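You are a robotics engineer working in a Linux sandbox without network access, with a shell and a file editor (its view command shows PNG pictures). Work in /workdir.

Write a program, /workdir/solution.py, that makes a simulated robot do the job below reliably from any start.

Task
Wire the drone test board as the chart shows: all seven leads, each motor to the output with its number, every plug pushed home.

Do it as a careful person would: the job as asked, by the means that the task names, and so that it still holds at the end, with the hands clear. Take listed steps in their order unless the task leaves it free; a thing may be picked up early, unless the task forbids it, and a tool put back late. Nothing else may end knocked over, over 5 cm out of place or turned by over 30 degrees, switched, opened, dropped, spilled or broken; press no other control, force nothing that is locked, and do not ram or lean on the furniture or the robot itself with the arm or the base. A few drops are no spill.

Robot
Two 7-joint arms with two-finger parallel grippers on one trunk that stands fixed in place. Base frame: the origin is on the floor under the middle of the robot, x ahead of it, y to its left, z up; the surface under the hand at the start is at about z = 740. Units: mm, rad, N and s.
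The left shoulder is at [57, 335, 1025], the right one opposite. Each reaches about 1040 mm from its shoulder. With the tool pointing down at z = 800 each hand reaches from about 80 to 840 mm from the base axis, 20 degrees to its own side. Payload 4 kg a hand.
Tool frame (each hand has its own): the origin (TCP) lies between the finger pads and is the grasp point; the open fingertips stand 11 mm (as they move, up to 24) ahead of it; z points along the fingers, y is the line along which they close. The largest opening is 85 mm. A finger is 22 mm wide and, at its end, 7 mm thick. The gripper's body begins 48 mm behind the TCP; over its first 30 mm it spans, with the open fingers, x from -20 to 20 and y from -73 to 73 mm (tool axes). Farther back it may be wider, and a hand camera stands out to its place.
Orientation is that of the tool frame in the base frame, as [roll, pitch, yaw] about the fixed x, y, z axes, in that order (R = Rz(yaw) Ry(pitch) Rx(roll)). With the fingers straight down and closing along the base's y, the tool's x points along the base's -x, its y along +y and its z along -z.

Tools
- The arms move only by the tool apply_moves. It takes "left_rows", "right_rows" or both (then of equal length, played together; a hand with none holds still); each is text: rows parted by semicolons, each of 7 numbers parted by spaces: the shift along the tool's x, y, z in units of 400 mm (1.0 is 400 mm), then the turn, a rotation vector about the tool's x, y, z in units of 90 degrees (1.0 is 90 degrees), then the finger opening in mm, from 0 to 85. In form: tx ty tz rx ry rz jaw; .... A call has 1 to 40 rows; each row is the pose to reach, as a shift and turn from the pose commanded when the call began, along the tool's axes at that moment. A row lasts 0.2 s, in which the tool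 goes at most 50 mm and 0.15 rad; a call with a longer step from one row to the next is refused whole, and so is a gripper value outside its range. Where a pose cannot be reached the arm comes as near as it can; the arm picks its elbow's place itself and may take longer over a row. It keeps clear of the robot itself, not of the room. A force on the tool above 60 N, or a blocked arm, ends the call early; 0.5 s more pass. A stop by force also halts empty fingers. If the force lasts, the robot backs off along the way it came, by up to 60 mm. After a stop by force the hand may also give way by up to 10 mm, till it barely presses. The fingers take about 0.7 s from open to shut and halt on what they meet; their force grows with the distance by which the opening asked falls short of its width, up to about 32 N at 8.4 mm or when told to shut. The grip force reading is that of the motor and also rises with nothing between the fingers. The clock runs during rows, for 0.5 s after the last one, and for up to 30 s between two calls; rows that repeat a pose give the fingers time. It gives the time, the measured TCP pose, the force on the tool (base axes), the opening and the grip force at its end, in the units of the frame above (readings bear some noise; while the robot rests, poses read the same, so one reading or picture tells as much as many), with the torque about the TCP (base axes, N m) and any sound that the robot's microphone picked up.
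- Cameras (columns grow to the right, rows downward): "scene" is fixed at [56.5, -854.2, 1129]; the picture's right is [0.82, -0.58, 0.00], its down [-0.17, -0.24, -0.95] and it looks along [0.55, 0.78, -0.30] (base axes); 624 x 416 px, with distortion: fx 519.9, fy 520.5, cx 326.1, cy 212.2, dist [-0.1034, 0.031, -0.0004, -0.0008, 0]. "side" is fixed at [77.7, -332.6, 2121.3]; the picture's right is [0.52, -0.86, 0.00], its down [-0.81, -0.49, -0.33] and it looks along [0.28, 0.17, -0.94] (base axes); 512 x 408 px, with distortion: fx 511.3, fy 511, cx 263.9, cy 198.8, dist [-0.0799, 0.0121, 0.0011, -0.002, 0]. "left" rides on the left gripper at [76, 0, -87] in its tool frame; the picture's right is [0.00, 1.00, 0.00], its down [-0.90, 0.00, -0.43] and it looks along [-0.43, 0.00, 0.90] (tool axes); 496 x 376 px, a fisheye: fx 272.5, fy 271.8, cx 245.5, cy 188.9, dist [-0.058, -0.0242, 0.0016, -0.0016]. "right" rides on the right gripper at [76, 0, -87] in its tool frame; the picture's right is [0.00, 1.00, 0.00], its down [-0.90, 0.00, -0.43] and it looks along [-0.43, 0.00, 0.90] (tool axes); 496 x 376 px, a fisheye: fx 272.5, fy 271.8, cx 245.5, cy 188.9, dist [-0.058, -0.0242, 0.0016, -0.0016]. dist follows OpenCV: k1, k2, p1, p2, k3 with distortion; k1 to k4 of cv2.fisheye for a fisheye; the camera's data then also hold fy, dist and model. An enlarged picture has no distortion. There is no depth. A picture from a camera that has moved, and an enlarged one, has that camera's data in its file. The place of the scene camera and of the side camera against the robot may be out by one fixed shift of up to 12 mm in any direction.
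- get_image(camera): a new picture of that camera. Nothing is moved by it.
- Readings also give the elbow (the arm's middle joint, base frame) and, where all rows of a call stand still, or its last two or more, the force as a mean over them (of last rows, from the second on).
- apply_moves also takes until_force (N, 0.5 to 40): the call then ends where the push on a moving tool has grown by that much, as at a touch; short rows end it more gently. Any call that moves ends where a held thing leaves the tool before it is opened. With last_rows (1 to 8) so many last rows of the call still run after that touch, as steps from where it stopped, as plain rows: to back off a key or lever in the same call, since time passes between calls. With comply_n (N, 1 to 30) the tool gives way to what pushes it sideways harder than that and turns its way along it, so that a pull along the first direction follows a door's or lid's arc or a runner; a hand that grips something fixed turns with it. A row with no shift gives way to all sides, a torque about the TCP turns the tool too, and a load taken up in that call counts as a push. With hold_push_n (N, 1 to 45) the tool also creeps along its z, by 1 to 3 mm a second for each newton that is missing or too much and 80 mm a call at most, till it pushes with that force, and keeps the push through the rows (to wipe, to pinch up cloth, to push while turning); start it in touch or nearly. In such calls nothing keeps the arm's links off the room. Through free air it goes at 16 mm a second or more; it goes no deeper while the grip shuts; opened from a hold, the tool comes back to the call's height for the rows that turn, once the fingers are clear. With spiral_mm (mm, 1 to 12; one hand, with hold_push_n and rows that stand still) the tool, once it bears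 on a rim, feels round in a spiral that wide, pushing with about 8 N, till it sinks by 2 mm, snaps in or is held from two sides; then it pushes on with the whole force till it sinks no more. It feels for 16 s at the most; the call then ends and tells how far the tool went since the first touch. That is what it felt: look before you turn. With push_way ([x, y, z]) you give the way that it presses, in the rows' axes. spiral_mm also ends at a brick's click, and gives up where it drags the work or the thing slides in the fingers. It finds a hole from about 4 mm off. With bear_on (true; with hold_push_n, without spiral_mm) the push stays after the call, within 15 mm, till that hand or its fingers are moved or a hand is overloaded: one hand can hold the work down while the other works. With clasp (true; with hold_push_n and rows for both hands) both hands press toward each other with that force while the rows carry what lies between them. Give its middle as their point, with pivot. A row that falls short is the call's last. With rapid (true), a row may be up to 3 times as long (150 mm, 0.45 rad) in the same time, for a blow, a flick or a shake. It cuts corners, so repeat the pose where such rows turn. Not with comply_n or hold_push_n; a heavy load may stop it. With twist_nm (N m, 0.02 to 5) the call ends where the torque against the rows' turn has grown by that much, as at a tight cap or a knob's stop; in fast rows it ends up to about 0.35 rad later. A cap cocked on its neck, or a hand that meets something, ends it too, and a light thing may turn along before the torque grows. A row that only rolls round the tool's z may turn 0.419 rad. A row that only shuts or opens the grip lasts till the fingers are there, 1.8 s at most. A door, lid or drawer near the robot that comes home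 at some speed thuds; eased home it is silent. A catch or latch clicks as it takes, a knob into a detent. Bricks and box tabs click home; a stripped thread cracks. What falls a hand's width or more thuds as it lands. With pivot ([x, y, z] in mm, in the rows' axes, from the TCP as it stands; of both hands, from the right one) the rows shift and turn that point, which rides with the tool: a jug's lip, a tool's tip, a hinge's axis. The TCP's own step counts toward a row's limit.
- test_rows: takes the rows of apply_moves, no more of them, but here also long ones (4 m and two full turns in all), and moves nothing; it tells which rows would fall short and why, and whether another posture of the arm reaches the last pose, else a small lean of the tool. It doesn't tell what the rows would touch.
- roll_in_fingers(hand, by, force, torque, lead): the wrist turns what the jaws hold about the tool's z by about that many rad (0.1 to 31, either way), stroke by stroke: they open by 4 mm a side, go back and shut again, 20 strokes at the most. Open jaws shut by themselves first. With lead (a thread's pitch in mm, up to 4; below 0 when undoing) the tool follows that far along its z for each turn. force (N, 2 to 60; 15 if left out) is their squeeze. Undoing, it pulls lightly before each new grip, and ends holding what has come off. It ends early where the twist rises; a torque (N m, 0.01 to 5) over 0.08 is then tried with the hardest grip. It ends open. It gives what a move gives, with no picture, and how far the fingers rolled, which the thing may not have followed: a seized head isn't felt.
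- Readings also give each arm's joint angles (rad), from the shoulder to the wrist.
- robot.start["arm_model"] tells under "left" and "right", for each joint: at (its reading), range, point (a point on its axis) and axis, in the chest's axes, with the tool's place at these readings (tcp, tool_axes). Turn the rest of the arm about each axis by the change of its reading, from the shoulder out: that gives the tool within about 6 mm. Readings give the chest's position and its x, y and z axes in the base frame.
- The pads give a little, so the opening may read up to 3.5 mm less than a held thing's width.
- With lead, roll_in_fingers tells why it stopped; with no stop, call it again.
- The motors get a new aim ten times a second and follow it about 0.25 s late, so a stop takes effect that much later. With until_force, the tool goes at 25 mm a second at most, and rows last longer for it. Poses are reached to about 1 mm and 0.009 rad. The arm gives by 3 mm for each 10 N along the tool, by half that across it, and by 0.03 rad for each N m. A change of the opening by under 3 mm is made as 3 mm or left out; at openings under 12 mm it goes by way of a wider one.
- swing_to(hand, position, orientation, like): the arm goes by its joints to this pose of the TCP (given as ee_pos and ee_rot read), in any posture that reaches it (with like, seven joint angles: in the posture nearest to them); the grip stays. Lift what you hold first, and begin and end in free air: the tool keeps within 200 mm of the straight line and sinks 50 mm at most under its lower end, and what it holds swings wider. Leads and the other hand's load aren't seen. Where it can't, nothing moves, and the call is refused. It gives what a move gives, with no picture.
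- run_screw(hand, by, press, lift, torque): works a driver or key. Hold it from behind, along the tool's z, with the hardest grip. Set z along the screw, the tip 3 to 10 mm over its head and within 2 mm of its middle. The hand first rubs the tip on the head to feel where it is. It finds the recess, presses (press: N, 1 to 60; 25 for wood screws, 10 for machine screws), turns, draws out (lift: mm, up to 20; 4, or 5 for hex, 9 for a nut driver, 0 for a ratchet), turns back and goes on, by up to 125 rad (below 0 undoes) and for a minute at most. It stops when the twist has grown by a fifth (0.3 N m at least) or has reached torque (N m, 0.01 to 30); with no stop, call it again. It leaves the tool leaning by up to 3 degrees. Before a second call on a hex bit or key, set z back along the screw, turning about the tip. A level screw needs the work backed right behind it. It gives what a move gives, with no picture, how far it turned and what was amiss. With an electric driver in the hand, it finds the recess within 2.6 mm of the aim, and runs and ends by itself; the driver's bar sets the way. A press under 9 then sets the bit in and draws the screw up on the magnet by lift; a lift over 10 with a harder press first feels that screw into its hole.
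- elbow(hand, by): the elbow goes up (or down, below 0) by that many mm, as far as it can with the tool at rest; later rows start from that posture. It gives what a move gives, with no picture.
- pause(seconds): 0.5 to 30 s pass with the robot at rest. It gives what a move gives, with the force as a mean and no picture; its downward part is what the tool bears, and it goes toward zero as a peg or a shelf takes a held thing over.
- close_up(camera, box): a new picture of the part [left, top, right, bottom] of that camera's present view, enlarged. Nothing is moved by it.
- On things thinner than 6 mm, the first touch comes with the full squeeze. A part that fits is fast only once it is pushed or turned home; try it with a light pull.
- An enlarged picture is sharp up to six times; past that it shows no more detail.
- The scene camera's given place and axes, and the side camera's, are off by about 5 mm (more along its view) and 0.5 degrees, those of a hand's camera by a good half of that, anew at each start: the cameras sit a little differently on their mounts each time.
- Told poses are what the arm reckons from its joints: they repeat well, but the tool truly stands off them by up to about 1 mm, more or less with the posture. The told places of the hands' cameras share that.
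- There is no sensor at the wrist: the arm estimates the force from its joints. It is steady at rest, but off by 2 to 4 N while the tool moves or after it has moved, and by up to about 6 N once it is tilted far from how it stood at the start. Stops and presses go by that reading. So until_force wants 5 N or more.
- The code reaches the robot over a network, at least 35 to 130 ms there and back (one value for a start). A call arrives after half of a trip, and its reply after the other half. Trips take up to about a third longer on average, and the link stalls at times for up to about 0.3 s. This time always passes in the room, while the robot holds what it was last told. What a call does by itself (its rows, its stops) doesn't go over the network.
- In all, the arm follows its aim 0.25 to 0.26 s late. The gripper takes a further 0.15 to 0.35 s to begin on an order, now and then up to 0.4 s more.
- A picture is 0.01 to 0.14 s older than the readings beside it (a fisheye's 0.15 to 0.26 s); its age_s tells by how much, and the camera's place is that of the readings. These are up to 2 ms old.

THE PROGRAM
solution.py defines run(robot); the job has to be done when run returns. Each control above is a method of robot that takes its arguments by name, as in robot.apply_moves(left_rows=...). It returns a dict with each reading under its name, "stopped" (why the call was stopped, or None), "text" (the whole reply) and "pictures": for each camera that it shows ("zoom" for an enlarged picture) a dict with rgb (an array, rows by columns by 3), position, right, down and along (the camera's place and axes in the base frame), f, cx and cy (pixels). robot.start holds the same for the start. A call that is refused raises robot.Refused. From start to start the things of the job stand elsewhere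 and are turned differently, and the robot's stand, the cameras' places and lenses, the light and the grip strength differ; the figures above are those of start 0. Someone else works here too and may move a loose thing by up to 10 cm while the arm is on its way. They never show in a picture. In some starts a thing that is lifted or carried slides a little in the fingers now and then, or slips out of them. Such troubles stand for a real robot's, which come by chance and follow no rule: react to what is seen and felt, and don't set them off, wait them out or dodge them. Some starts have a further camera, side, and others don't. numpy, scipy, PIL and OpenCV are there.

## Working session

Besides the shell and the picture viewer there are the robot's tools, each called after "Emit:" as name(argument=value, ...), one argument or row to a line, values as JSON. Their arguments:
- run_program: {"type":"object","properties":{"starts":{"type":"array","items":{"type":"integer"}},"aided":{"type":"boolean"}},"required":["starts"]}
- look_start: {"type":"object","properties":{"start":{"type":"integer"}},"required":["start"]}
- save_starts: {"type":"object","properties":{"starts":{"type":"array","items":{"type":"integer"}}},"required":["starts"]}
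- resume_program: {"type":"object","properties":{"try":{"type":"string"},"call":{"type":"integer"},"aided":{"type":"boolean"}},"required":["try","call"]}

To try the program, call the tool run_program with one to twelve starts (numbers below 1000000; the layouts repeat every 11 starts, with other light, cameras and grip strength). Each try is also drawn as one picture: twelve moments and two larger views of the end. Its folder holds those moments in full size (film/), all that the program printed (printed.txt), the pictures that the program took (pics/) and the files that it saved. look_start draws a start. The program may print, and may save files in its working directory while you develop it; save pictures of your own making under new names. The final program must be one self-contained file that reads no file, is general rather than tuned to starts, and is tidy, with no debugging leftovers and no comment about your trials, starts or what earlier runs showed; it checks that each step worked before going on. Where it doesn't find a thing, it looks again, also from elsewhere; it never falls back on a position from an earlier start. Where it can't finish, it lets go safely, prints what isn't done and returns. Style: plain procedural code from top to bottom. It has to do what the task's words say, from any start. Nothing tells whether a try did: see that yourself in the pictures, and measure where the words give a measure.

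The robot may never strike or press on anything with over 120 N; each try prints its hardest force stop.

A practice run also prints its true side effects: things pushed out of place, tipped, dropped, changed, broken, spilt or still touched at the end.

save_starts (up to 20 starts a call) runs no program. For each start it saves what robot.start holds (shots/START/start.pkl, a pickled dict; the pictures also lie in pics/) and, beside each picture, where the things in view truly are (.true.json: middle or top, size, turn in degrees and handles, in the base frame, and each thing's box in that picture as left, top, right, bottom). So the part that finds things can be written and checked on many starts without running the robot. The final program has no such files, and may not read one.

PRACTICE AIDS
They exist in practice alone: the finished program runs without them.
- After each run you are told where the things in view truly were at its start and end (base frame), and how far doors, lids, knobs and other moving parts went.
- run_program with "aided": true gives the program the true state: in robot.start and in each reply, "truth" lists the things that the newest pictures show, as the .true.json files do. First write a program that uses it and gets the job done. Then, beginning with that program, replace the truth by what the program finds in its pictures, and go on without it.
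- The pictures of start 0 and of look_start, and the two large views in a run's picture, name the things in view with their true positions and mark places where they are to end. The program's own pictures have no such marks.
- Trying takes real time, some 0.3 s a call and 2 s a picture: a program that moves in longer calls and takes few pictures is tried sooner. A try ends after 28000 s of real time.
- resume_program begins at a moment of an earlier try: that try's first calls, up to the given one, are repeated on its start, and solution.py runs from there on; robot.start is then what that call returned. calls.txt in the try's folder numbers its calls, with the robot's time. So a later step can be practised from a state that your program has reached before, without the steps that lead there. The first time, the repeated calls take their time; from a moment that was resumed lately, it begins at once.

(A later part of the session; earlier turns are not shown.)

```bash
cd /workdir && cat src/b_plug.py && cat dev/reg.py
```

```text
# ---------------------------------------------------------------- plugs
# A plug's frame lies in the middle of its body's front face: z along the pins, y along its width
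# (toward the red band), x through its thickness. The fingers close along y. A plug that is taken
# "across", by its wide faces, counts as a kind of its own with x and y exchanged.

PLUGS = {
    "red": {"body": (11.0, 21.0, 28.0), "round": 1.5, "nose": 9.7, "cable": 4.6, "colours": ("yellow", "red")},
    "black": {"body": (11.0, 13.0, 28.0), "round": 2.5, "nose": 9.5, "cable": 3.6, "colours": ("black", "black")},
    "white": {"body": (10.0, 17.0, 28.0), "round": 1.5, "nose": 9.0, "cable": 4.0, "colours": ("white", "white")},
    "blue": {"body": (11.9, 14.85, 25.9), "round": 1.5, "nose": 13.5, "cable": 4.6, "colours": ("blue", "blue")},
}
PLUGS["white across"] = dict(PLUGS["white"], body=(17.0, 10.0, 28.0))
PLUGS["blue across"] = dict(PLUGS["blue"], body=(14.85, 11.9, 25.9))
GREY = 0.3  # how much warmer than the table top a colourless thing looks


def is_across(kind):
    return kind.endswith("across")


def rod(y, *rings):
    """Corner points of a round part, from (z, radius) pairs."""
    a = np.arange(20) * np.pi / 10
    return np.vstack([np.c_[r * np.cos(a), y + r * np.sin(a), z + 0 * a] for z, r in rings])


def block(*rings):
    """Corner points of an angular part, from (z, thickness, width) triples."""
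    return np.array([(i * t / 2, j * w / 2, z) for z, t, w in rings for i in (-1, 1) for j in (-1, 1)])


def rounded(thick, wide, long, radius):
    corners = block((-radius, thick - 2 * radius, wide - 2 * radius),
                    (radius - long, thick - 2 * radius, wide - 2 * radius))
    ways = unit(np.array([(i, j, k) for i in range(3) for j in range(3) for k in range(3)][1:], float))
    return np.vstack([c + radius * ways * np.sign(c + [0, 0, long / 2]) for c in corners])


def plug_parts(kind, cable=8.0):
    """The convex parts of a plug with a piece of its cable, as (name, corner points)."""
    if is_across(kind):
        return [(name, corners[:, [1, 0, 2]]) for name, corners in plug_parts(kind.split()[0], cable)]
    plug = PLUGS[kind]
    long, nose, r = plug["body"][2], plug["nose"], plug["cable"] / 2
    noses = {
        "red": [rod(5.5, (0, 2.5), (nose - 2, 2.5), (nose, 1.4)), rod(-5.5, (0, 1.9), (nose - 2, 1.9), (nose, 1.0))],
        "black": [rod(0, (0, 2.75), (nose - 2, 2.75), (nose, 1.4))],
        "white": [block((0, 4.3, 12.1), (nose - 1.7, 4.3, 12.1), (nose, 2.4, 10.2))],
        "blue": [block((0, 7.9, 11.8), (nose - 2.3, 7.9, 11.8), (nose, 2.9, 9.0))],
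    }[kind]
    return [("body", rounded(*plug["body"], plug["round"])), *(("nose", n) for n in noses),
            ("sleeve", rod(0, (-long, 4.3), (-long - 7.4, 3.2))),
            ("cable", rod(0, (-long - 7.4, r), (-long - 7.4 - cable, r)))]


def silhouettes(view, parts, pose):
    """The parts as a view shows them, the farthest first: name, outline in the plug and in pixels."""
    eye = carry(inverse(pose), view["pose"][:3, 3])
    shown = []
    for name, corners in sorted(parts, key=lambda part: tuple(
            -abs(eye[i] - np.clip(eye[i], part[1][:, i].min(), part[1][:, i].max())) for i in (2, 1))):
        pixels = project(view, carry(pose, corners)).astype(np.float32)
        hull = cv2.convexHull(pixels, returnPoints=False)[:, 0]
        shown.append((name, corners[hull], pixels[hull]))
    return shown


def plug_outline(view, kind, pose, held=False):
    """Points, in the plug's frame, along its visible outlines, and their tangents; of a held plug,
    not those beside the finger pads."""
    shown = silhouettes(view, plug_parts(kind), pose)
    points, tangents = [], []
    for i, (name, corners, _) in enumerate(shown):
        if name == "cable":
            continue
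        sides = np.roll(corners, -1, axis=0) - corners
        ends = np.r_[0, np.cumsum(np.linalg.norm(sides, axis=1))]
        places = np.arange(0.35, ends[-1], 0.7)
        side = np.searchsorted(ends, places) - 1
        ways = unit(sides[side])
        along = corners[side] + ways * (places - ends[side])[:, None]
        for point, way, pixel in zip(along, ways, project(view, carry(pose, along))):
            if held and name == "body" and point[2] < -6 and abs(point[1]) > PLUGS[kind]["body"][1] / 2 - 1.5:
                continue
            if all(cv2.pointPolygonTest(cover, tuple(pixel), True) < -2 for _, _, cover in shown[i + 1:]):
                points.append(point)
                tangents.append(way)
    return np.array(points), np.array(tangents)


def ramp(values, low, high):
    return np.clip((values - low) / (high - low), 0, 1)


def tints(rgb):
    """Red against blue, green against both, and brightness, all as logarithms."""
    red, green, blue = np.moveaxis(np.log(rgb + 12), -1, 0)
    return np.stack([red - blue, green - (red + blue) / 2, (red + green + blue) / 3], axis=-1)


def lit_tints(some):
    """The typical tints of some pixels, leaving out the darker ones."""
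    return np.median(some[some[:, 2] >= np.percentile(some[:, 2], 40)], axis=0)


def table_tints(view):
    """The tints of the light blue table top in a view, from the pixels that are like it as that camera knows it."""
    every = tints(view["rgb"][::3, ::3]).reshape(-1, 3)
    warm, green, bright = (every - view["table"]).T
    like = (warm < 0.2) & (warm > -0.5) & (abs(green) < 0.12) & (bright > -0.9)
    return lit_tints(every[like]) if like.mean() > 0.04 else view["table"]


def colour_maps(view, pixels):
    """How much a view looks like each colour at these pixels, from 0 to 1, judged against the table top.
    Where a face glares, a paler colour will do."""
    warm, green, bright = np.moveaxis(tints(sample(view["rgb"], pixels)) - table_tints(view), -1, 0)
    glare = ramp(bright, -0.3, -0.1)
    neutral = ramp(warm / GREY, 0.3, 0.7) * ramp(warm - GREY, 0.45, 0.3)
    return {
        "yellow": ramp(warm - GREY + 0.25 * glare, 0.25, 0.55) * ramp(green + 0.02 * glare, 0.02, 0.1),
        "red": ramp(warm - GREY, 0.2, 0.5) * ramp(green, -0.05, -0.15),
        "blue": ramp(warm + 1.5 * np.clip(green, -0.15, 0), -0.2, -0.45) * ramp(green, 0.12, 0.04),
        "black": np.maximum(ramp(bright, -0.7, -1.0) * ramp(abs(warm - 0.8 * GREY), 0.5, 0.3),
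                            ramp(bright, -0.25, -0.5) * neutral),
        "white": ramp(bright, -0.9, -0.6) * neutral,
        "table": ramp(warm / GREY, 0.7, 0.3) * ramp(warm, -0.45, -0.25) * ramp(bright, -1.0, -0.7),
    }


def search_plug(view, kind, poses, normal, radius, scale, cable=12.0, count=None):
    """Slides a plug, in each of some poses, over the plane through them. Gives (score, pose) pairs:
    the best place for each pose, or with `count` so many best places of all."""
    eye, centre = view["pose"][:3, 3], middle(poses[0])
    normal = unit(normal) * np.sign(normal @ (centre - eye))
    first = unit(np.cross(normal, Y if abs(normal[1]) < 0.7 else X))
    axes = np.c_[first, np.cross(normal, first), normal]
    local = axes.T @ (centre - eye)
    flat = {"pose": frame(eye, axes), "focal": scale * local[2], "middle": -scale * local[:2], "dist": None}
    parts = plug_parts(kind, cable)
    shapes = [silhouettes(flat, parts, pose) for pose in poses]
    half = int(max(abs(pixels).max() for shape in shapes for _, _, pixels in shape) + 5 * scale)
    span = half + int(radius * scale)
    steps = np.arange(-span, span + 1) / scale
    pixels = project(view, centre + steps[None, :, None] * axes[:, 0] + steps[:, None, None] * axes[:, 1])
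    maps = colour_maps(view, pixels)
    body_map, cable_map = ((maps[c] * in_picture(view, pixels)).astype(np.float32) for c in PLUGS[kind]["colours"])
    if kind == "red":
        body_map = np.maximum(body_map, 0.5 * cable_map)
    rim_map = np.float32(np.maximum(body_map, 0.5 * (1 - maps["table"])))
    scores = []
    for shape in shapes:
        label = np.zeros((2 * half + 1, 2 * half + 1), np.uint8)
        for name, _, outline in shape:
            cv2.fillConvexPoly(label, np.round((outline + half) * 16).astype(np.int32),
                               {"body": 1, "cable": 2, "sleeve": 3 if kind == "red" else 1, "nose": 3}[name], shift=4)
        gap = cv2.distanceTransform((label == 0).astype(np.uint8), cv2.DIST_L2, 3) / scale
        around = (gap > 1.5 / scale) & (gap < 5)
        by_cord = cv2.dilate((label == 2).astype(np.uint8), np.ones((int(9 * scale),) * 2)) > 0
        body, rim, cord, cord_rim = (
            cv2.matchTemplate(colour, np.float32(mask / max(mask.sum(), 1)), cv2.TM_CCORR) for colour, mask in
            ((body_map, label == 1), (rim_map, around), (cable_map, label == 2), (cable_map, around & by_cord)))
        scores.append(body ** 2 * (1 - rim) ** 2 * (0.55 + 0.45 * (cord - cord_rim)))
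    if count is None:
        peaks = [(i, *np.unravel_index(score.argmax(), score.shape)) for i, score in enumerate(scores)]
    else:
        best, which = np.max(scores, axis=0), np.argmax(scores, axis=0)
        rows, columns = np.nonzero(best == maximum_filter(best, int(15 * scale)))
        peaks = [(which[rows[i], columns[i]], rows[i], columns[i]) for i in np.argsort(-best[rows, columns])[:count]]
    return [(float(scores[i][row, column]),
             shifted(poses[i], axes[:, :2] @ (np.array([column, row]) - span + half) / scale))
            for i, row, column in peaks]


def fit_plug(views, kind, start, expected, spread, reaches=(2.0, 1.5, 1.0, 0.6, 0.4), held=False):
    """Lays a plug's outline onto the edges in some views. `spread` tells how far, along and about its own
    axes, it may be from `expected`. Gives the pose and the share of the outline that met an edge."""
    centre = frame([0, 0, -14])
    scales = [view["focal"][0] / np.linalg.norm(middle(start) - view["pose"][:3, 3]) for view in views]
    offset = inverse(expected @ centre) @ start @ centre
    values = np.r_[offset[:3, 3], np.degrees(rotvec(offset[:3, :3])), np.zeros(2 * len(views))]
    spread = np.r_[spread, np.full(2 * len(views), 0.25 if len(views) > 1 else 0.02)]

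    def pose_of(values):
        return expected @ centre @ nudge(values) @ inverse(centre)

    def gaps(values):
        pose = pose_of(values)
        return np.concatenate([np.sum(((project(view, carry(pose, points)) - found) / scale + drift) * normals, axis=1)
                               for view, scale, drift, (points, found, normals, _) in
                               zip(views, scales, values[6:].reshape(-1, 2), marks)])

    for reach in reaches:
        pose, marks = pose_of(values), []
        for view, scale, drift in zip(views, scales, values[6:].reshape(-1, 2)):
            points, tangents = plug_outline(view, kind, pose, held)
            marks.append((points, *edge_marks(dict(view, middle=view["middle"] + drift * scale), carry(pose, points),
                                              tangents @ pose[:3, :3].T, max(2.0, reach * scale))))
        weights = np.concatenate([mark[3] for mark in marks])
        values = fit_to_edges(gaps, weights, values, spread, reach / 4)
    return pose_of(values), float(np.mean((abs(gaps(values)) < 0.22) * np.minimum(2 * weights, 1)))


def search_held(view, kind, expected):
    """The pose near an expected one, slid between the pads, whose outline lies best on edges."""
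    points, tangents = plug_outline(view, kind, expected, held=True)
    scale = view["focal"][0] / np.linalg.norm(middle(expected) - view["pose"][:3, 3])
    soft = cv2.GaussianBlur(16 * np.sqrt(view["rgb"]), (0, 0), 0.35 * scale)
    way = unit(project(view, carry(expected, points + 0.2 * tangents)) - project(view, carry(expected, points)))
    shifts = np.mgrid[0:1, -2.4:2.5:0.3, -13:13.1:0.3].reshape(3, -1).T
    pixels = project(view, carry(expected, points + shifts[:, None]))
    across, down = (sample(cv2.Sobel(soft, cv2.CV_32F, dx, 1 - dx) * scale / 8, pixels) for dx in (1, 0))
    athwart = np.sum((across * way[:, 1:] - down * way[:, :1]) ** 2, axis=2)
    along = np.sum((across * way[:, :1] + down * way[:, 1:]) ** 2, axis=2)
    scores = np.mean(np.tanh(np.sqrt(np.maximum(athwart - 2 * along, 0)) / 40), axis=1) - 0.006 * abs(shifts[:, 2])
    return expected @ frame(shifts[scores.argmax()])


def fit_held(view, kind, expected):
    """The pose of a plug between the pads and the share of its outline that fits. It is taken to have
    pivoted there only where that fits clearly better."""
    def fit(pivot, spread):
        start = search_held(view, kind, expected @ frame([0, 0, -17], turn(Y, pivot)) @ frame([0, 0, 17]))
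        return fit_plug([view], kind, start, start, spread, (1, 0.7, 0.5, 0.4), held=True)

    plug, share = fit(0, [0.15, 0.7, 1, 0.5, 0.15, 0.3])
    pivoted = [fit(pivot, [1.5, 0.7, 2, 0.5, 3, 0.3]) for pivot in range(-18, 19, 6) if share < 0.8]
    return max([(plug, share)] + [pair for pair in pivoted if pair[1] > share + 0.15], key=lambda pair: pair[1])


def crossing(views, points):
    """Where the rays from two views through a point each come closest to one another, and how far from them that is."""
    eyes = [view["pose"][:3, 3] for view in views]
    across = [np.eye(3) - np.outer(unit(point - eye), unit(point - eye)) for eye, point in zip(eyes, points)]
    place = np.linalg.solve(sum(across), sum(a @ eye for a, eye in zip(across, eyes)))
    return place, np.linalg.norm(across[0] @ (place - eyes[0]))


def spun(plug, degrees):
    """The same plug, turned about the upright through its middle."""
    return plug_at(middle(plug), turn(Z, degrees) @ plug[:3, :3])


def leaning(plug, tilts, rolls):
    """A hanging plug's poses when it is tilted by these angles, each in all directions, and rolled by those."""
    ways = [turn(turn(Z, way) @ X, tilt)
            for tilt in tilts for way in np.linspace(0, 360, 1 + tilt // 4, endpoint=False)]
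    return [plug_at(middle(plug), way @ turn(Z, roll) @ plug[:3, :3]) for way in ways for roll in rolls]


def plug_in_views(views, kind, upright, tilts):
    """The pose of a plug that hangs near an upright one, from two views, and the share of its outline that fits."""
    poses = leaning(upright, tilts, range(-60, 91, 30))
    pairs = sorted(zip(*(search_plug(view, kind, poses, Z, 20, 1.2, cable=8) for view in views)),
                   key=lambda pair: -pair[0][0] * pair[1][0])
    starts = [plug_at(crossing(views, [middle(a), middle(b)])[0], a[:3, :3]) for (_, a), (_, b) in pairs[:12]]
    return max((fit_plug(views, kind, start, start, [4, 4, 4, 10, 10, 15], (3, 2, 1.2, 0.6, 0.6)) for start in starts),
               key=lambda fit: fit[1])


def middle(plug):
    return carry(plug, [0, 0, -14])


def plug_at(place, axes):
    """The pose of a plug with these axes and the middle of its body at this place."""
    return frame(place, axes) @ frame([0, 0, 14])


def lying(kind, place, level, degrees, on_edge=False):
    """A plug that lies on a level, flat or on its narrow side, with its pins toward a heading."""
    axes = turn(Z, degrees) @ np.c_[Z, -Y, X] @ turn(Z, 90 * on_edge)
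    return plug_at([place[0], place[1], level + PLUGS[kind]["body"][int(on_edge)] / 2], axes)


def band_side(view, plug):
    """Above 0 where a red lead's plug shows its band on the plug's +y side, below 0 on the other."""
    face = 5.5 * np.sign(carry(inverse(plug), view["pose"][:3, 3])[0])
    along, across = np.meshgrid(np.linspace(-10, -3.5, 6), np.linspace(7, 9.5, 4))
    green = [np.median(tints(sample(view["rgb"], project(view, carry(
        plug, np.dstack([0 * along + face, side * across, along])))))[..., 1]) for side in (1, -1)]
    return green[1] - green[0]
import sys,re,glob,pickle,types,numpy as np,cv2
def lib(d):
    m={}
    exec(''.join(open('%s/%s.py'%(d,n)).read() for n in ('a_geom','b_plug','c_board','d_robot','e_task')),m); return types.SimpleNamespace(**m)
O,N=lib('dev/src_041'),lib('src')
def loadn(f):
    d=pickle.load(open(f,'rb')); d['view']['rgb']=cv2.imdecode(d['view']['rgb'],1).astype(np.float32); return d
for run in sys.argv[1:]:
    d='runs/'+run.replace('_','_start'); F=sorted(glob.glob(d+'/n*.pkl')); pri={}; out={}
    for f in F[:2]:
        v=loadn(f)['view']; s=1 if v['pose'][1,3]>0 else -1
        patch=np.mgrid[-90:151:4,-130:131:4,0:1].reshape(3,1,-1).T
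        pri[s]=N.lit_tints(N.tints(N.sample(v['rgb'],N.project(v,patch+[505,s*310,740])))[:,0])
    seen=set()
    for i,f in enumerate(F):
        nxt=[g for g in F[i+1:i+5] if ('lying' if 'survey' in f else 'closer') in g]
        if not nxt or not ('survey' in f or 'hanging' in f): continue
        n=loadn(nxt[0]); v=loadn(f)['view']; k=n['kind']
        if n['pose'] is None: continue
        s=1 if v['pose'][1,3]>0 else -1; v['table']=pri[s]; P=N.middle(n['pose']); key=(k,s,'survey' in f)
        if key in seen or ('survey' in f and np.sign(P[1]+50)!=s): continue
        seen.add(key); r=[]
        for L in (O,N):
            if 'survey' in f:
                found=L.search_plug(v,k,[L.lying(k,v['pose'][:3,3]+80*L.X,740,a) for a in range(0,360,12)],L.Z,300,0.8,cable=22,count=10)
                r.append('%.2f'%max([a for a,p in found if np.linalg.norm(L.middle(p)-P)<12],default=0))
            else:
                e=L.plug_at([445,s*30,P[2]],L.facing('left' if s>0 else 'right')); sp=L.hanging_spots(v,k,e); u=L.project(v,P)
                near=lambda p:np.linalg.norm(L.project(v,L.middle(p))-u)<25
                r.append('%.2f/%.2f'%(max([a for a,p in sp if near(p)],default=0),max([a for a,p in sp if not near(p)],default=0)))
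        out.setdefault('S' if 'survey' in f else 'H',[]).append('%s%s %s'%(k[:3],'LR'[s<0],'>'.join(r).replace('0.','.')))
    print(run,np.round(pri[1],2),np.round(pri[-1],2)); [print('  ',k,'; '.join(v)) for k,v in out.items()]
```

```bash
cd /workdir && ls runs | tr '\n' ' ' | tail -c 2500; echo; ls runs/043_start208 | head -12; cat dev/notes.py; cat src/a_geom.py
```

```text
002_start0 003_start0 004_start0 005_start0 006_start0 007_start0 008_start0 009_start0 010_start0 011_start0 012_start1 012_start2 012_start3 012_start4 013_start0 013_start1 013_start2 013_start3 014_start0 014_start1 014_start2 014_start3 015_start0 015_start1 015_start2 015_start3 016_start0 016_start1 016_start2 016_start3 016_start4 016_start5 017_start0 018_start0 018_start1 018_start2 018_start3 018_start4 018_start5 019_start4 020_start10 020_start6 020_start7 020_start8 020_start9 021_start6 021_start9 022_start6 022_start9 023_start10 023_start4 023_start5 023_start6 023_start7 023_start8 024_start10 025_start10 026_start10 027_start10 027_start4 028_start0 028_start1 028_start2 028_start3 028_start5 028_start6 028_start7 028_start9 029_start0 029_start10 029_start2 029_start4 029_start5 029_start6 029_start8 029_start9 030_start0 030_start1 030_start19 030_start2 030_start3 030_start30 030_start6 030_start7 030_start8 031_start19 031_start30 031_start41 031_start8 032_start19 032_start30 032_start8 033_start1 033_start13 033_start15 033_start17 033_start21 033_start3 033_start7 033_start8 034_start11 034_start12 034_start15 034_start16 034_start20 034_start21 035_start10 036_start110 036_start111 036_start112 036_start113 036_start114 036_start115 036_start116 036_start117 036_start118 036_start119 036_start120 037_start121 037_start122 037_start123 037_start124 037_start125 037_start126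 038_start127 038_start128 038_start129 038_start130 038_start131 038_start132 038_start133 038_start134 038_start135 038_start136 039_start137 039_start138 039_start139 039_start140 039_start141 039_start142 039_start143 039_start144 039_start145 039_start146 039_start147 039_start148 040_start149 040_start150 040_start151 040_start152 040_start153 040_start154 040_start155 040_start156 040_start157 040_start158 040_start159 041_start5000 041_start5001 041_start5002 041_start5003 041_start5004 041_start5005 041_start5006 041_start5007 041_start5008 041_start5009 041_start5010 041_start5011 042_start5000 043_start200 043_start201 043_start202 043_start203 043_start204 043_start205 043_start206 043_start207 043_start208 
calls.txt
film
film.png
log.txt
n001_survey.pkl
n002_survey.pkl
n003_lying.pkl
n004_survey.pkl
n005_survey.pkl
n006_lying.pkl
n007_survey.pkl
n008_survey.pkl
exec(open('/workdir/dev/tl.py').read()); exec(open('/workdir/src/c_board.py').read())
def loadn(f):
    d=pickle.load(open(f,'rb')); d['view']['rgb']=cv2.imdecode(d['view']['rgb'],1).astype(np.float32); return d
def picture(f):
    d=loadn(f); v=d['view']; im=v['rgb'].astype(np.uint8).copy()
    if d['pose'] is not None:
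        if d['kind'] in PLUGS: draw(v,d['kind'],d['pose'],im)
        else:
            for q in project(v,carry(d['pose'],socket_outlines([d['kind']])[0])): cv2.circle(im,tuple(np.round(q*8).astype(int).tolist()),7,(0,255,255),-1,cv2.LINE_AA,3)
    cv2.putText(im,f.split('/')[-2][:3]+f.split('/')[-2][9:]+' '+f.split('/')[-1][:-4],(4,18),0,0.6,(255,0,0),2); return im
if __name__=='__main__':
    cols,scale=int(sys.argv[1]),float(sys.argv[2]); F=[]
    for a in sys.argv[3:]:
        run,ns=a.split(':'); run=run.replace('_','_start')
        for n in ns.split(','): F+=glob.glob('/workdir/runs/%s/n%03d_*.pkl'%(run,int(n)))
    sheet([picture(f) for f in F],cols,scale=scale)
"""Wires the drone test board as its chart shows.

The hands' cameras find the board and then, lead by lead, a plug on the table. One hand lifts the lead, the hands
take turns at its hanging end till each holds one plug from behind, and both plugs are pushed in till they snap.
After a mishap the job goes on from what the hands still hold. At the end every plug is looked at once more.
Lengths are in mm, angles in degrees, poses 4 x 4 matrices.
"""
import time
from contextlib import suppress
from itertools import product
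from types import SimpleNamespace

import cv2
import numpy as np
from scipy.ndimage import gaussian_filter1d, maximum_filter
from scipy.optimize import least_squares
from scipy.spatial.transform import Rotation

# ---------------------------------------------------------------- geometry

X, Y, Z = np.eye(3)
DOWN = np.diag([-1.0, 1.0, -1.0])


def unit(v):
    return v / np.maximum(np.linalg.norm(v, axis=-1, keepdims=True), 1e-9)


def turn(axis, degrees):
    return Rotation.from_rotvec(unit(np.asarray(axis, float)) * np.radians(degrees)).as_matrix()


def rotvec(matrix):
    return Rotation.from_matrix(matrix).as_rotvec()


def frame(place, axes=np.eye(3)):
    pose = np.eye(4)
    pose[:3, :3], pose[:3, 3] = axes, place
    return pose


def inverse(pose):
    return frame(-pose[:3, :3].T @ pose[:3, 3], pose[:3, :3].T)


def carry(pose, points):
    return np.asarray(points, float) @ pose[:3, :3].T + pose[:3, 3]


def nudge(six):
    """The small pose given by a shift in mm and a rotation vector in degrees."""
    return frame(six[:3], Rotation.from_rotvec(np.radians(six[3:6])).as_matrix())


def shifted(pose, shift):
    return frame(pose[:3, 3] + shift, pose[:3, :3])


def apart(a, b):
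    """Distance in mm and angle in degrees between two poses."""
    return (np.linalg.norm(a[:3, 3] - b[:3, 3]),
            np.degrees(np.linalg.norm(rotvec(a[:3, :3].T @ b[:3, :3]))))


def heading(v):
    return np.degrees(np.arctan2(v[1], v[0]))


def wrap(degrees):
    return (degrees + 180) % 360 - 180


# ---------------------------------------------------------------- pictures

def project(view, points, pose=None):
    """Pixels at which a view shows points of the base frame."""
    v = carry(inverse(view["pose"] if pose is None else pose), points)
    if view["dist"] is None:
        flat = v[..., :2] / np.maximum(v[..., 2:], 1.0)
    else:
        r = np.maximum(np.linalg.norm(v[..., :2], axis=-1, keepdims=True), 1e-9)
        angle = np.minimum(np.arctan2(r, v[..., 2:]), 1.5)
        bent = angle * (1 + sum(k * angle ** (2 * i + 2) for i, k in enumerate(view["dist"])))
        flat = v[..., :2] / r * bent
    return flat * view["focal"] + view["middle"]


def as_view(picture, mount):
    told = frame(picture["position"], np.c_[picture["right"], picture["down"], picture["along"]])
    told[:3, :3] = Rotation.from_matrix(told[:3, :3]).as_matrix()
    return {"rgb": picture["rgb"].astype(np.float32), "told": told, "pose": told @ mount,
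            "focal": np.array([picture["f"], picture.get("fy", picture["f"])]),
            "middle": np.array([picture["cx"], picture["cy"]]) - 0.5,
            "dist": picture["dist"] if picture.get("model") == "fisheye" else None}


def sample(image, pixels):
    pixels = pixels.astype(np.float32)
    return cv2.remap(image, pixels[..., 0], pixels[..., 1], cv2.INTER_LINEAR, borderMode=cv2.BORDER_REPLICATE)


def in_picture(view, pixels, margin=0):
    size = np.array(view["rgb"].shape[1::-1])
    return np.all((pixels >= margin) & (pixels <= size - 1 - margin), axis=-1)


def find_edges(view, pixels, normals, reach):
    """The strongest colour step near each pixel along its normal: its place and its strength."""
    step = max(0.5, reach / 16)
    along = np.arange(-reach - 3 * step, reach + 3.1 * step, step)
    lines = pixels[:, None] + along[:, None] * normals[:, None]
    aside = (normals[:, ::-1] * [1, -1])[:, None] * max(1.0, step)
    profile = sum(sample(view["rgb"], lines + k * aside) for k in (-1, 0, 1)) / 3
    slope = np.linalg.norm(gaussian_filter1d(profile, 1.5, axis=1, order=1), axis=2)
    peaks = (slope[:, 1:-1] >= slope[:, :-2]) & (slope[:, 1:-1] > slope[:, 2:]) & (abs(along[1:-1]) <= reach)
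    merit = peaks * np.sqrt(slope[:, 1:-1]) * np.exp(-0.8 * (along[1:-1] / reach) ** 2)
    best, rows = merit.argmax(axis=1) + 1, np.arange(len(pixels))
    before, top, after = (slope[rows, best + k] for k in (-1, 0, 1))
    offset = along[best] + step * 0.5 * (before - after) / np.minimum(before - 2 * top + after, -1e-6)
    strength = top * 4 * peaks[rows, best - 1] * in_picture(view, pixels, reach + 2)
    return pixels + np.clip(offset, -reach, reach)[:, None] * normals, strength


def edge_marks(view, points, tangents, reach):
    """For points on an outline: the edges found in the picture, their normals and weights."""
    pixels = project(view, points)
    way = unit(project(view, points + 0.2 * tangents) - pixels)
    normals = way[:, ::-1] * [1, -1]
    found, strength = find_edges(view, pixels, normals, reach)
    return found, normals, np.clip((strength - 6) / 20, 0, 1)


def fit_to_edges(gaps, weights, values, spread, soft):
    """Values, held to zero by their spreads, that make the gaps to the edges small; wide gaps count little."""
    slopes = np.stack([gaps(values + step) - gaps(values - step) for step in 0.01 * np.eye(len(values))], axis=1) / 0.02
    idle = gaps(values) - slopes @ values
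    for _ in range(12):
        pulls = slopes.T * weights / (1 + ((idle + slopes @ values) / soft) ** 2) / 0.25 ** 2
        values = np.linalg.solve(pulls @ slopes + np.diag(1 / spread ** 2), -pulls @ idle)
    return values
```

```bash
cd /workdir && cat src/d_robot.py src/c_board.py
```

```text
# ---------------------------------------------------------------- the robot

HANDS = ("left", "right")
SIDE = {"left": 1, "right": -1}
OTHER = {"left": "right", "right": "left"}
ELBOW_OUT = [-0.72, 1.0, -1.75, 1.8, -2.1, -1.6, -1.05]
CAMERA_PLACE = [76.0, 0.0, -87.0]
WRIST_TO_TCP = 309.5
ARM_REACH = 715.0


class Trouble(Exception):
    """A step did not work out."""


def read(rig, reading):
    """Keeps the newest reading, and the sounds that came with it."""
    rig.reading = reading
    rig.sounds += " ".join(line for line in reading["text"].splitlines() if line.startswith("heard"))


def tool(rig, hand):
    """The tool's pose as read, shifted so that it agrees with the told place of the hand's camera."""
    axes = Rotation.from_euler("xyz", rig.reading[hand + "_ee_rot"]).as_matrix()
    return frame(rig.offset[hand] + rig.reading[hand + "_ee_pos"], axes)


def force(rig, hand):
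    return np.array(rig.reading[hand + "_force"])


def opening(rig, hand):
    return rig.reading[hand + "_gripper_width"]


def joints(rig, hand):
    return rig.reading[hand + "_joint angles"]


def shoulder(hand):
    return np.array([60.0, SIDE[hand] * 335, 1025])


def rest_pose(hand):
    return frame([505, SIDE[hand] * 310, 965], DOWN)


def within_reach(hand, pose):
    """The pose, drawn in toward the shoulder if the arm would have to stretch out fully for it."""
    arm = carry(pose, [0, 0, -WRIST_TO_TCP]) - shoulder(hand)
    excess = np.linalg.norm(arm[:2]) - np.sqrt(max(ARM_REACH ** 2 - arm[2] ** 2, 0))
    return shifted(pose, -max(excess, 0) * unit(arm * [1, 1, 0]))


def between(a, b, share):
    spin = Rotation.from_rotvec(share * rotvec(a[:3, :3].T @ b[:3, :3])).as_matrix()
    return frame(a[:3, 3] + share * (b[:3, 3] - a[:3, 3]), a[:3, :3] @ spin)


def as_row(step, jaw):
    return " ".join(f"{v:.6f}" for v in (*step[:3, 3] / 400, *rotvec(step[:3, :3]) / (np.pi / 2), jaw))


def play(rig, starts, paths, **options):
    """One call that takes each hand through its poses, counted from its pose in `starts`."""
    rows = {hand + "_rows": "; ".join(as_row(inverse(starts[hand]) @ pose, rig.jaw[hand]) for pose in poses)
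            for hand, poses in paths.items()}
    try:
        read(rig, rig.robot.apply_moves(**rows, **options))
    except rig.robot.Refused as refusal:
        raise Trouble(f"a move was refused: {refusal}")


def move(rig, goals, step=45.0, settle=1, ease=3, **options):
    """Takes hands together through their lists of poses, speeding up and slowing down over `ease` rows."""
    ways = {hand: [tool(rig, hand), *poses] for hand, poses in goals.items()}
    legs = np.max([[max(mm / step, degrees / 8, 1e-3) for mm, degrees in map(apart, way, way[1:])]
                   for way in ways.values()], axis=0)
    marks = np.r_[0, np.cumsum(legs)]
    speeds = np.convolve(np.ones(int(np.ceil(marks[-1]))), np.ones(ease))
    places = np.interp(np.cumsum(speeds) / speeds.sum() * marks[-1], marks, np.arange(len(marks)))
    places = np.r_[places, [len(legs)] * settle]
    starts = np.minimum(places.astype(int), len(legs) - 1)
    poses = {hand: [way[0]] + [between(way[i], way[i + 1], place - i) for i, place in zip(starts, places)]
             for hand, way in ways.items()}
    first = 0
    while first < len(places):
        last, limit = first + 1, min(len(places), first + 40)
        while last < limit and all(apart(p[first], p[last + 1])[1] < 165 for p in poses.values()):
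            last += 1
        play(rig, {hand: p[first] for hand, p in poses.items()},
             {hand: p[first + 1:last + 1] for hand, p in poses.items()}, **options)
        first = last
        if rig.reading["stopped"]:
            if options:
                return
            raise Trouble(rig.reading["stopped"])
    for hand, way in ways.items():
        mm, degrees = apart(tool(rig, hand), way[-1])
        if not options and (mm > 14 or degrees > 5):
            raise Trouble(f"the {hand} hand ended {mm:.0f} mm and {degrees:.0f} degrees short of its goal")


def set_jaw(rig, hand, width):
    rig.jaw[hand] = width
    play(rig, {hand: np.eye(4)}, {hand: [np.eye(4)]})
    return opening(rig, hand)


def wait(rig, seconds):
    read(rig, rig.robot.pause(seconds=seconds))


def elbow_circle(rig, hand):
    """Where the elbow is, upward and outward, on its circle round the shoulder-wrist line, and the circle's slope."""
    along = unit(carry(tool(rig, hand), [0, 0, -WRIST_TO_TCP]) - shoulder(hand))
    up = unit(Z - along * along[2])
    return (rig.reading[hand + "_elbow"] - shoulder(hand)) @ np.c_[up, SIDE[hand] * np.cross(up, along)], up[2]


def set_elbow(rig, hand, degrees=85.0):
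    """Swings the elbow out to this angle from the upright, which keeps the wrist bent in all poses of the job."""
    elbow, slope = elbow_circle(rig, hand)
    if abs(heading(elbow) - degrees) > 12:
        rise = slope * (np.linalg.norm(elbow) * np.cos(np.radians(degrees)) - elbow[0])
        with suppress(rig.robot.Refused):
            read(rig, rig.robot.elbow(hand=hand, by=float(np.clip(rise, -300, 300))))


def in_posture(rig, hand):
    """Whether an arm has its elbow out and its wrist turned over and bent downward."""
    return joints(rig, hand)[4] < -0.8 and joints(rig, hand)[5] < 0 and heading(elbow_circle(rig, hand)[0]) > 25


def rolled(pose, degrees):
    """Two poses that lead through a roll of up to a full turn about the tool's own axis."""
    return [pose @ frame([0, 0, 0], turn(Z, share * degrees)) for share in (0.5, 1)]


def unwind(rig, hand):
    """Rolls the wrist back toward the middle of its range, from where the shortest turn to any pose is free."""
    angle = np.degrees(joints(rig, hand)[6])
    excess = angle - np.clip(angle, -110, 70)
    if abs(excess) > 5:
        move(rig, {hand: rolled(tool(rig, hand), -SIDE[hand] * excess)}, settle=0)


def look(rig, hand, around=None, size=0.0):
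    """A view from a hand's camera: the whole picture, or enlarged `size` mm to all sides of a point."""
    if around is None:
        picture = rig.robot.get_image(camera=hand)["pictures"][hand]
    else:
        lens = rig.lens[hand]
        camera = tool(rig, hand) @ rig.seat[hand] @ rig.mount[hand]
        half = np.clip(size * lens["focal"][0] / np.linalg.norm(around - camera[:3, 3]), 42, 150)
        centre = np.clip(project(lens, around, camera), half, np.array(lens["rgb"].shape[1::-1]) - 1 - half)
        box = [int(v) for v in (*(centre - half), *(centre + half))]
        picture = rig.robot.close_up(camera=hand, box=box)["pictures"]["zoom"]
    rig.offset[hand] = rig.offset[hand] + picture["position"] - carry(tool(rig, hand), CAMERA_PLACE)
    return dict(as_view(picture, rig.mount[hand]), table=rig.tints[hand])


def aimed_at(rig, hand, point, axes, distance):
    """The tool pose with these axes whose camera has a point a little above the middle of its picture."""
    seat = rig.seat[hand]
    return frame(point - axes @ carry(seat, distance * unit(np.array([0, -0.15, 1]))), axes)


def take_posture(rig, hand):
    """Brings an empty arm to the posture that reaches all poses of the job."""
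    for x, y, z in ((450, 280, 950), (500, 330, 1000), (430, 350, 1040), (540, 300, 960), (470, 400, 980)):
        if in_posture(rig, hand):
            return
        place = [x, SIDE[hand] * y, z]
        try:
            read(rig, rig.robot.swing_to(hand=hand, position=place, orientation=[np.pi, 0, np.pi], like=ELBOW_OUT))
        except rig.robot.Refused:
            with suppress(Trouble):
                move(rig, {hand: [frame(place, DOWN)]})
    if not in_posture(rig, hand):
        raise Trouble(f"the {hand} arm found no way to its working posture")


def withdraw(rig, hand):
    """Opens a hand a little, draws it back from whatever is between its fingers and takes it to its place of rest."""
    rig.grip[hand] = None
    if opening(rig, hand) < 34:
        set_jaw(rig, hand, 35)
    if apart(tool(rig, hand), rest_pose(hand))[0] > 10:
        back = within_reach(hand, tool(rig, hand) @ frame([0, 0, -60]))
        with suppress(Trouble):
            move(rig, {hand: [back, within_reach(hand, shifted(back, max(990 - back[2, 3], 0) * Z))]}, settle=0)
    take_posture(rig, hand)
    unwind(rig, hand)
    move(rig, {hand: [rest_pose(hand)]}, settle=0)

# ---------------------------------------------------------------- the board
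# The board's frame lies in the middle of the plane of its sockets, x away from the robot.

SOCKETS = {
    "MOTOR 1": ("red", 54, -128), "OUT 1": ("red", 54, -56), "OUT 3": ("red", 54, 56), "MOTOR 3": ("red", 54, 128),
    "OUT 4": ("red", 10, -56), "OUT 2": ("red", 10, 56), "MOTOR 4": ("red", -54, -128), "MOTOR 2": ("red", -54, 128),
    "hub 12 V": ("black", 32, 0), "computer 12 V": ("black", -52, 0),
    "USB": ("white", -52, -46), "CAMERA": ("white across", 2, -128),
    "LAN": ("blue", -52, 46), "SCANNER": ("blue across", 2, 128),
}
# The chart's connections, those far from the robot first so that no plug stands in a later one's way, and
# of each the inner end first. The camera and the scanner lie behind a motor's lead and are reached from the side.
CHART = [("OUT 1", "MOTOR 1"), ("OUT 3", "MOTOR 3"), ("hub 12 V", "computer 12 V"),
         ("OUT 4", "MOTOR 4"), ("OUT 2", "MOTOR 2"), ("USB", "CAMERA"), ("LAN", "SCANNER")]
SOCKET_HEIGHT = 36.0
BOARD_HALF = np.array([88.0, 205.0])


def socket_pose(board, name):
    """The pose of a plug that is home in this socket."""
    kind, x, y = SOCKETS[name]
    return board @ frame([x, y, 0], turn(Z, -90 * np.sign(y) * is_across(kind)) @ DOWN)


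def rectangle(half_x, low_y, high_y):
    corners = np.array([(-half_x, low_y, 0), (half_x, low_y, 0), (half_x, high_y, 0), (-half_x, high_y, 0)])
    sides = np.roll(corners, -1, axis=0) - corners
    return [(c + share * s, unit(s)) for c, s in zip(corners, sides) for share in np.linspace(0.15, 0.85, 7)]


def circle(y, radius):
    return [(np.array([radius * np.cos(a), y + radius * np.sin(a), 0]), np.array([-np.sin(a), np.cos(a), 0]))
            for a in np.arange(16) * np.pi / 8]


def socket_outlines(names):
    """Points and tangents, in the board's frame, of the outlines that these sockets show."""
    shapes = {"red": rectangle(7.1, -12.1, 18.1) + circle(5.5, 2.95) + circle(-5.5, 2.23), "black": circle(0, 3.12) * 2,
              "white": rectangle(2.78, -6.57, 6.57), "blue": rectangle(4.45, -6.45, 6.45)}
    pairs = [(point + [x, y, 0], way)
             for kind, x, y in map(SOCKETS.get, names) for point, way in shapes[kind.split()[0]]]
    return np.array([p for p, _ in pairs]), np.array([w for _, w in pairs])


def search_board(view, level):
    """The board's rough pose, from the pattern of its eight yellow and red sockets, or None."""
    xs, ys = np.arange(330, 900, 1.0), np.arange(-450, 450, 1.0)
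    pixels = project(view, np.dstack([*np.meshgrid(xs, ys, indexing="ij"), np.full((len(xs), len(ys)), level)]))
    maps = colour_maps(view, pixels)
    marks = np.float32(np.maximum(maps["yellow"], maps["red"]) * in_picture(view, pixels))
    marks = cv2.morphologyEx(marks, cv2.MORPH_CLOSE, np.ones((8, 8)))
    blobs = np.clip(cv2.blur(marks, (31, 15)) - cv2.blur(marks, (45, 29)), 0, 1)
    pattern = np.array([(x, y + 3, 0) for kind, x, y in SOCKETS.values() if kind == "red"], float)
    best = (0.25, None)
    for degrees in np.arange(-25, 25.1, 1):
        cells = np.round(pattern @ turn(Z, degrees).T).astype(int)
        votes = np.mean([np.roll(blobs, -cell[:2], axis=(0, 1)) for cell in cells], axis=0)
        i, j = np.unravel_index(votes.argmax(), votes.shape)
        if votes[i, j] > best[0]:
            best = (votes[i, j], frame([xs[i], ys[j], level], turn(Z, degrees)))
    return best[1]


def board_in_view(view, board, names, spread, reaches):
    """Lays socket outlines onto a view's edges: the board's pose as that view tells it, and the share that fits."""
    points, tangents = socket_outlines(names)
    centre = frame(points.mean(axis=0))
    scale = view["focal"][0] / np.linalg.norm(carry(board, points[0]) - view["pose"][:3, 3])

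    def pose_of(six):
        return board @ centre @ nudge(six) @ inverse(centre)

    def gaps(six):
        return np.sum((project(view, carry(pose_of(six), points)) - found) * normals, axis=1) / scale

    six, warm = np.zeros(6), dict(view, rgb=np.repeat(view["rgb"][..., :1] - view["rgb"][..., 2:], 3, axis=2))
    for reach in reaches:
        pose = pose_of(six)
        found, normals, weights = edge_marks(view if reach < 2 else warm, carry(pose, points),
                                             tangents @ pose[:3, :3].T, max(1.5, reach * scale))
        six = fit_to_edges(gaps, weights, six, spread, reach / 3)
    return pose_of(six), float(np.mean((abs(gaps(six)) < max(0.25, 0.7 / scale)) * np.minimum(2 * weights, 1)))


def solve_mounts(sights, board):
    """The board's pose and each hand camera's true seat, from (hand, told camera pose, board as seen) triples."""
    def misfit(values):
        guess = board @ nudge(np.r_[values[:3], 0, 0, values[3]])
        gaps = [values[4:] / np.tile([2.5] * 3 + [0.3] * 3, 2)]
        for hand, told, seen in sights:
            seat = nudge(values[4:10] if hand == "left" else values[10:])
            gap = inverse(guess) @ told @ seat @ inverse(told) @ seen
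            gaps.append(np.r_[gap[:3, 3] / 0.5, np.degrees(rotvec(gap[:3, :3])) / 0.15])
        return np.concatenate(gaps)

    values = least_squares(misfit, np.zeros(16), loss="soft_l1", f_scale=2).x
    return board @ nudge(np.r_[values[:3], 0, 0, values[3]]), {"left": nudge(values[4:10]), "right": nudge(values[10:])}
```

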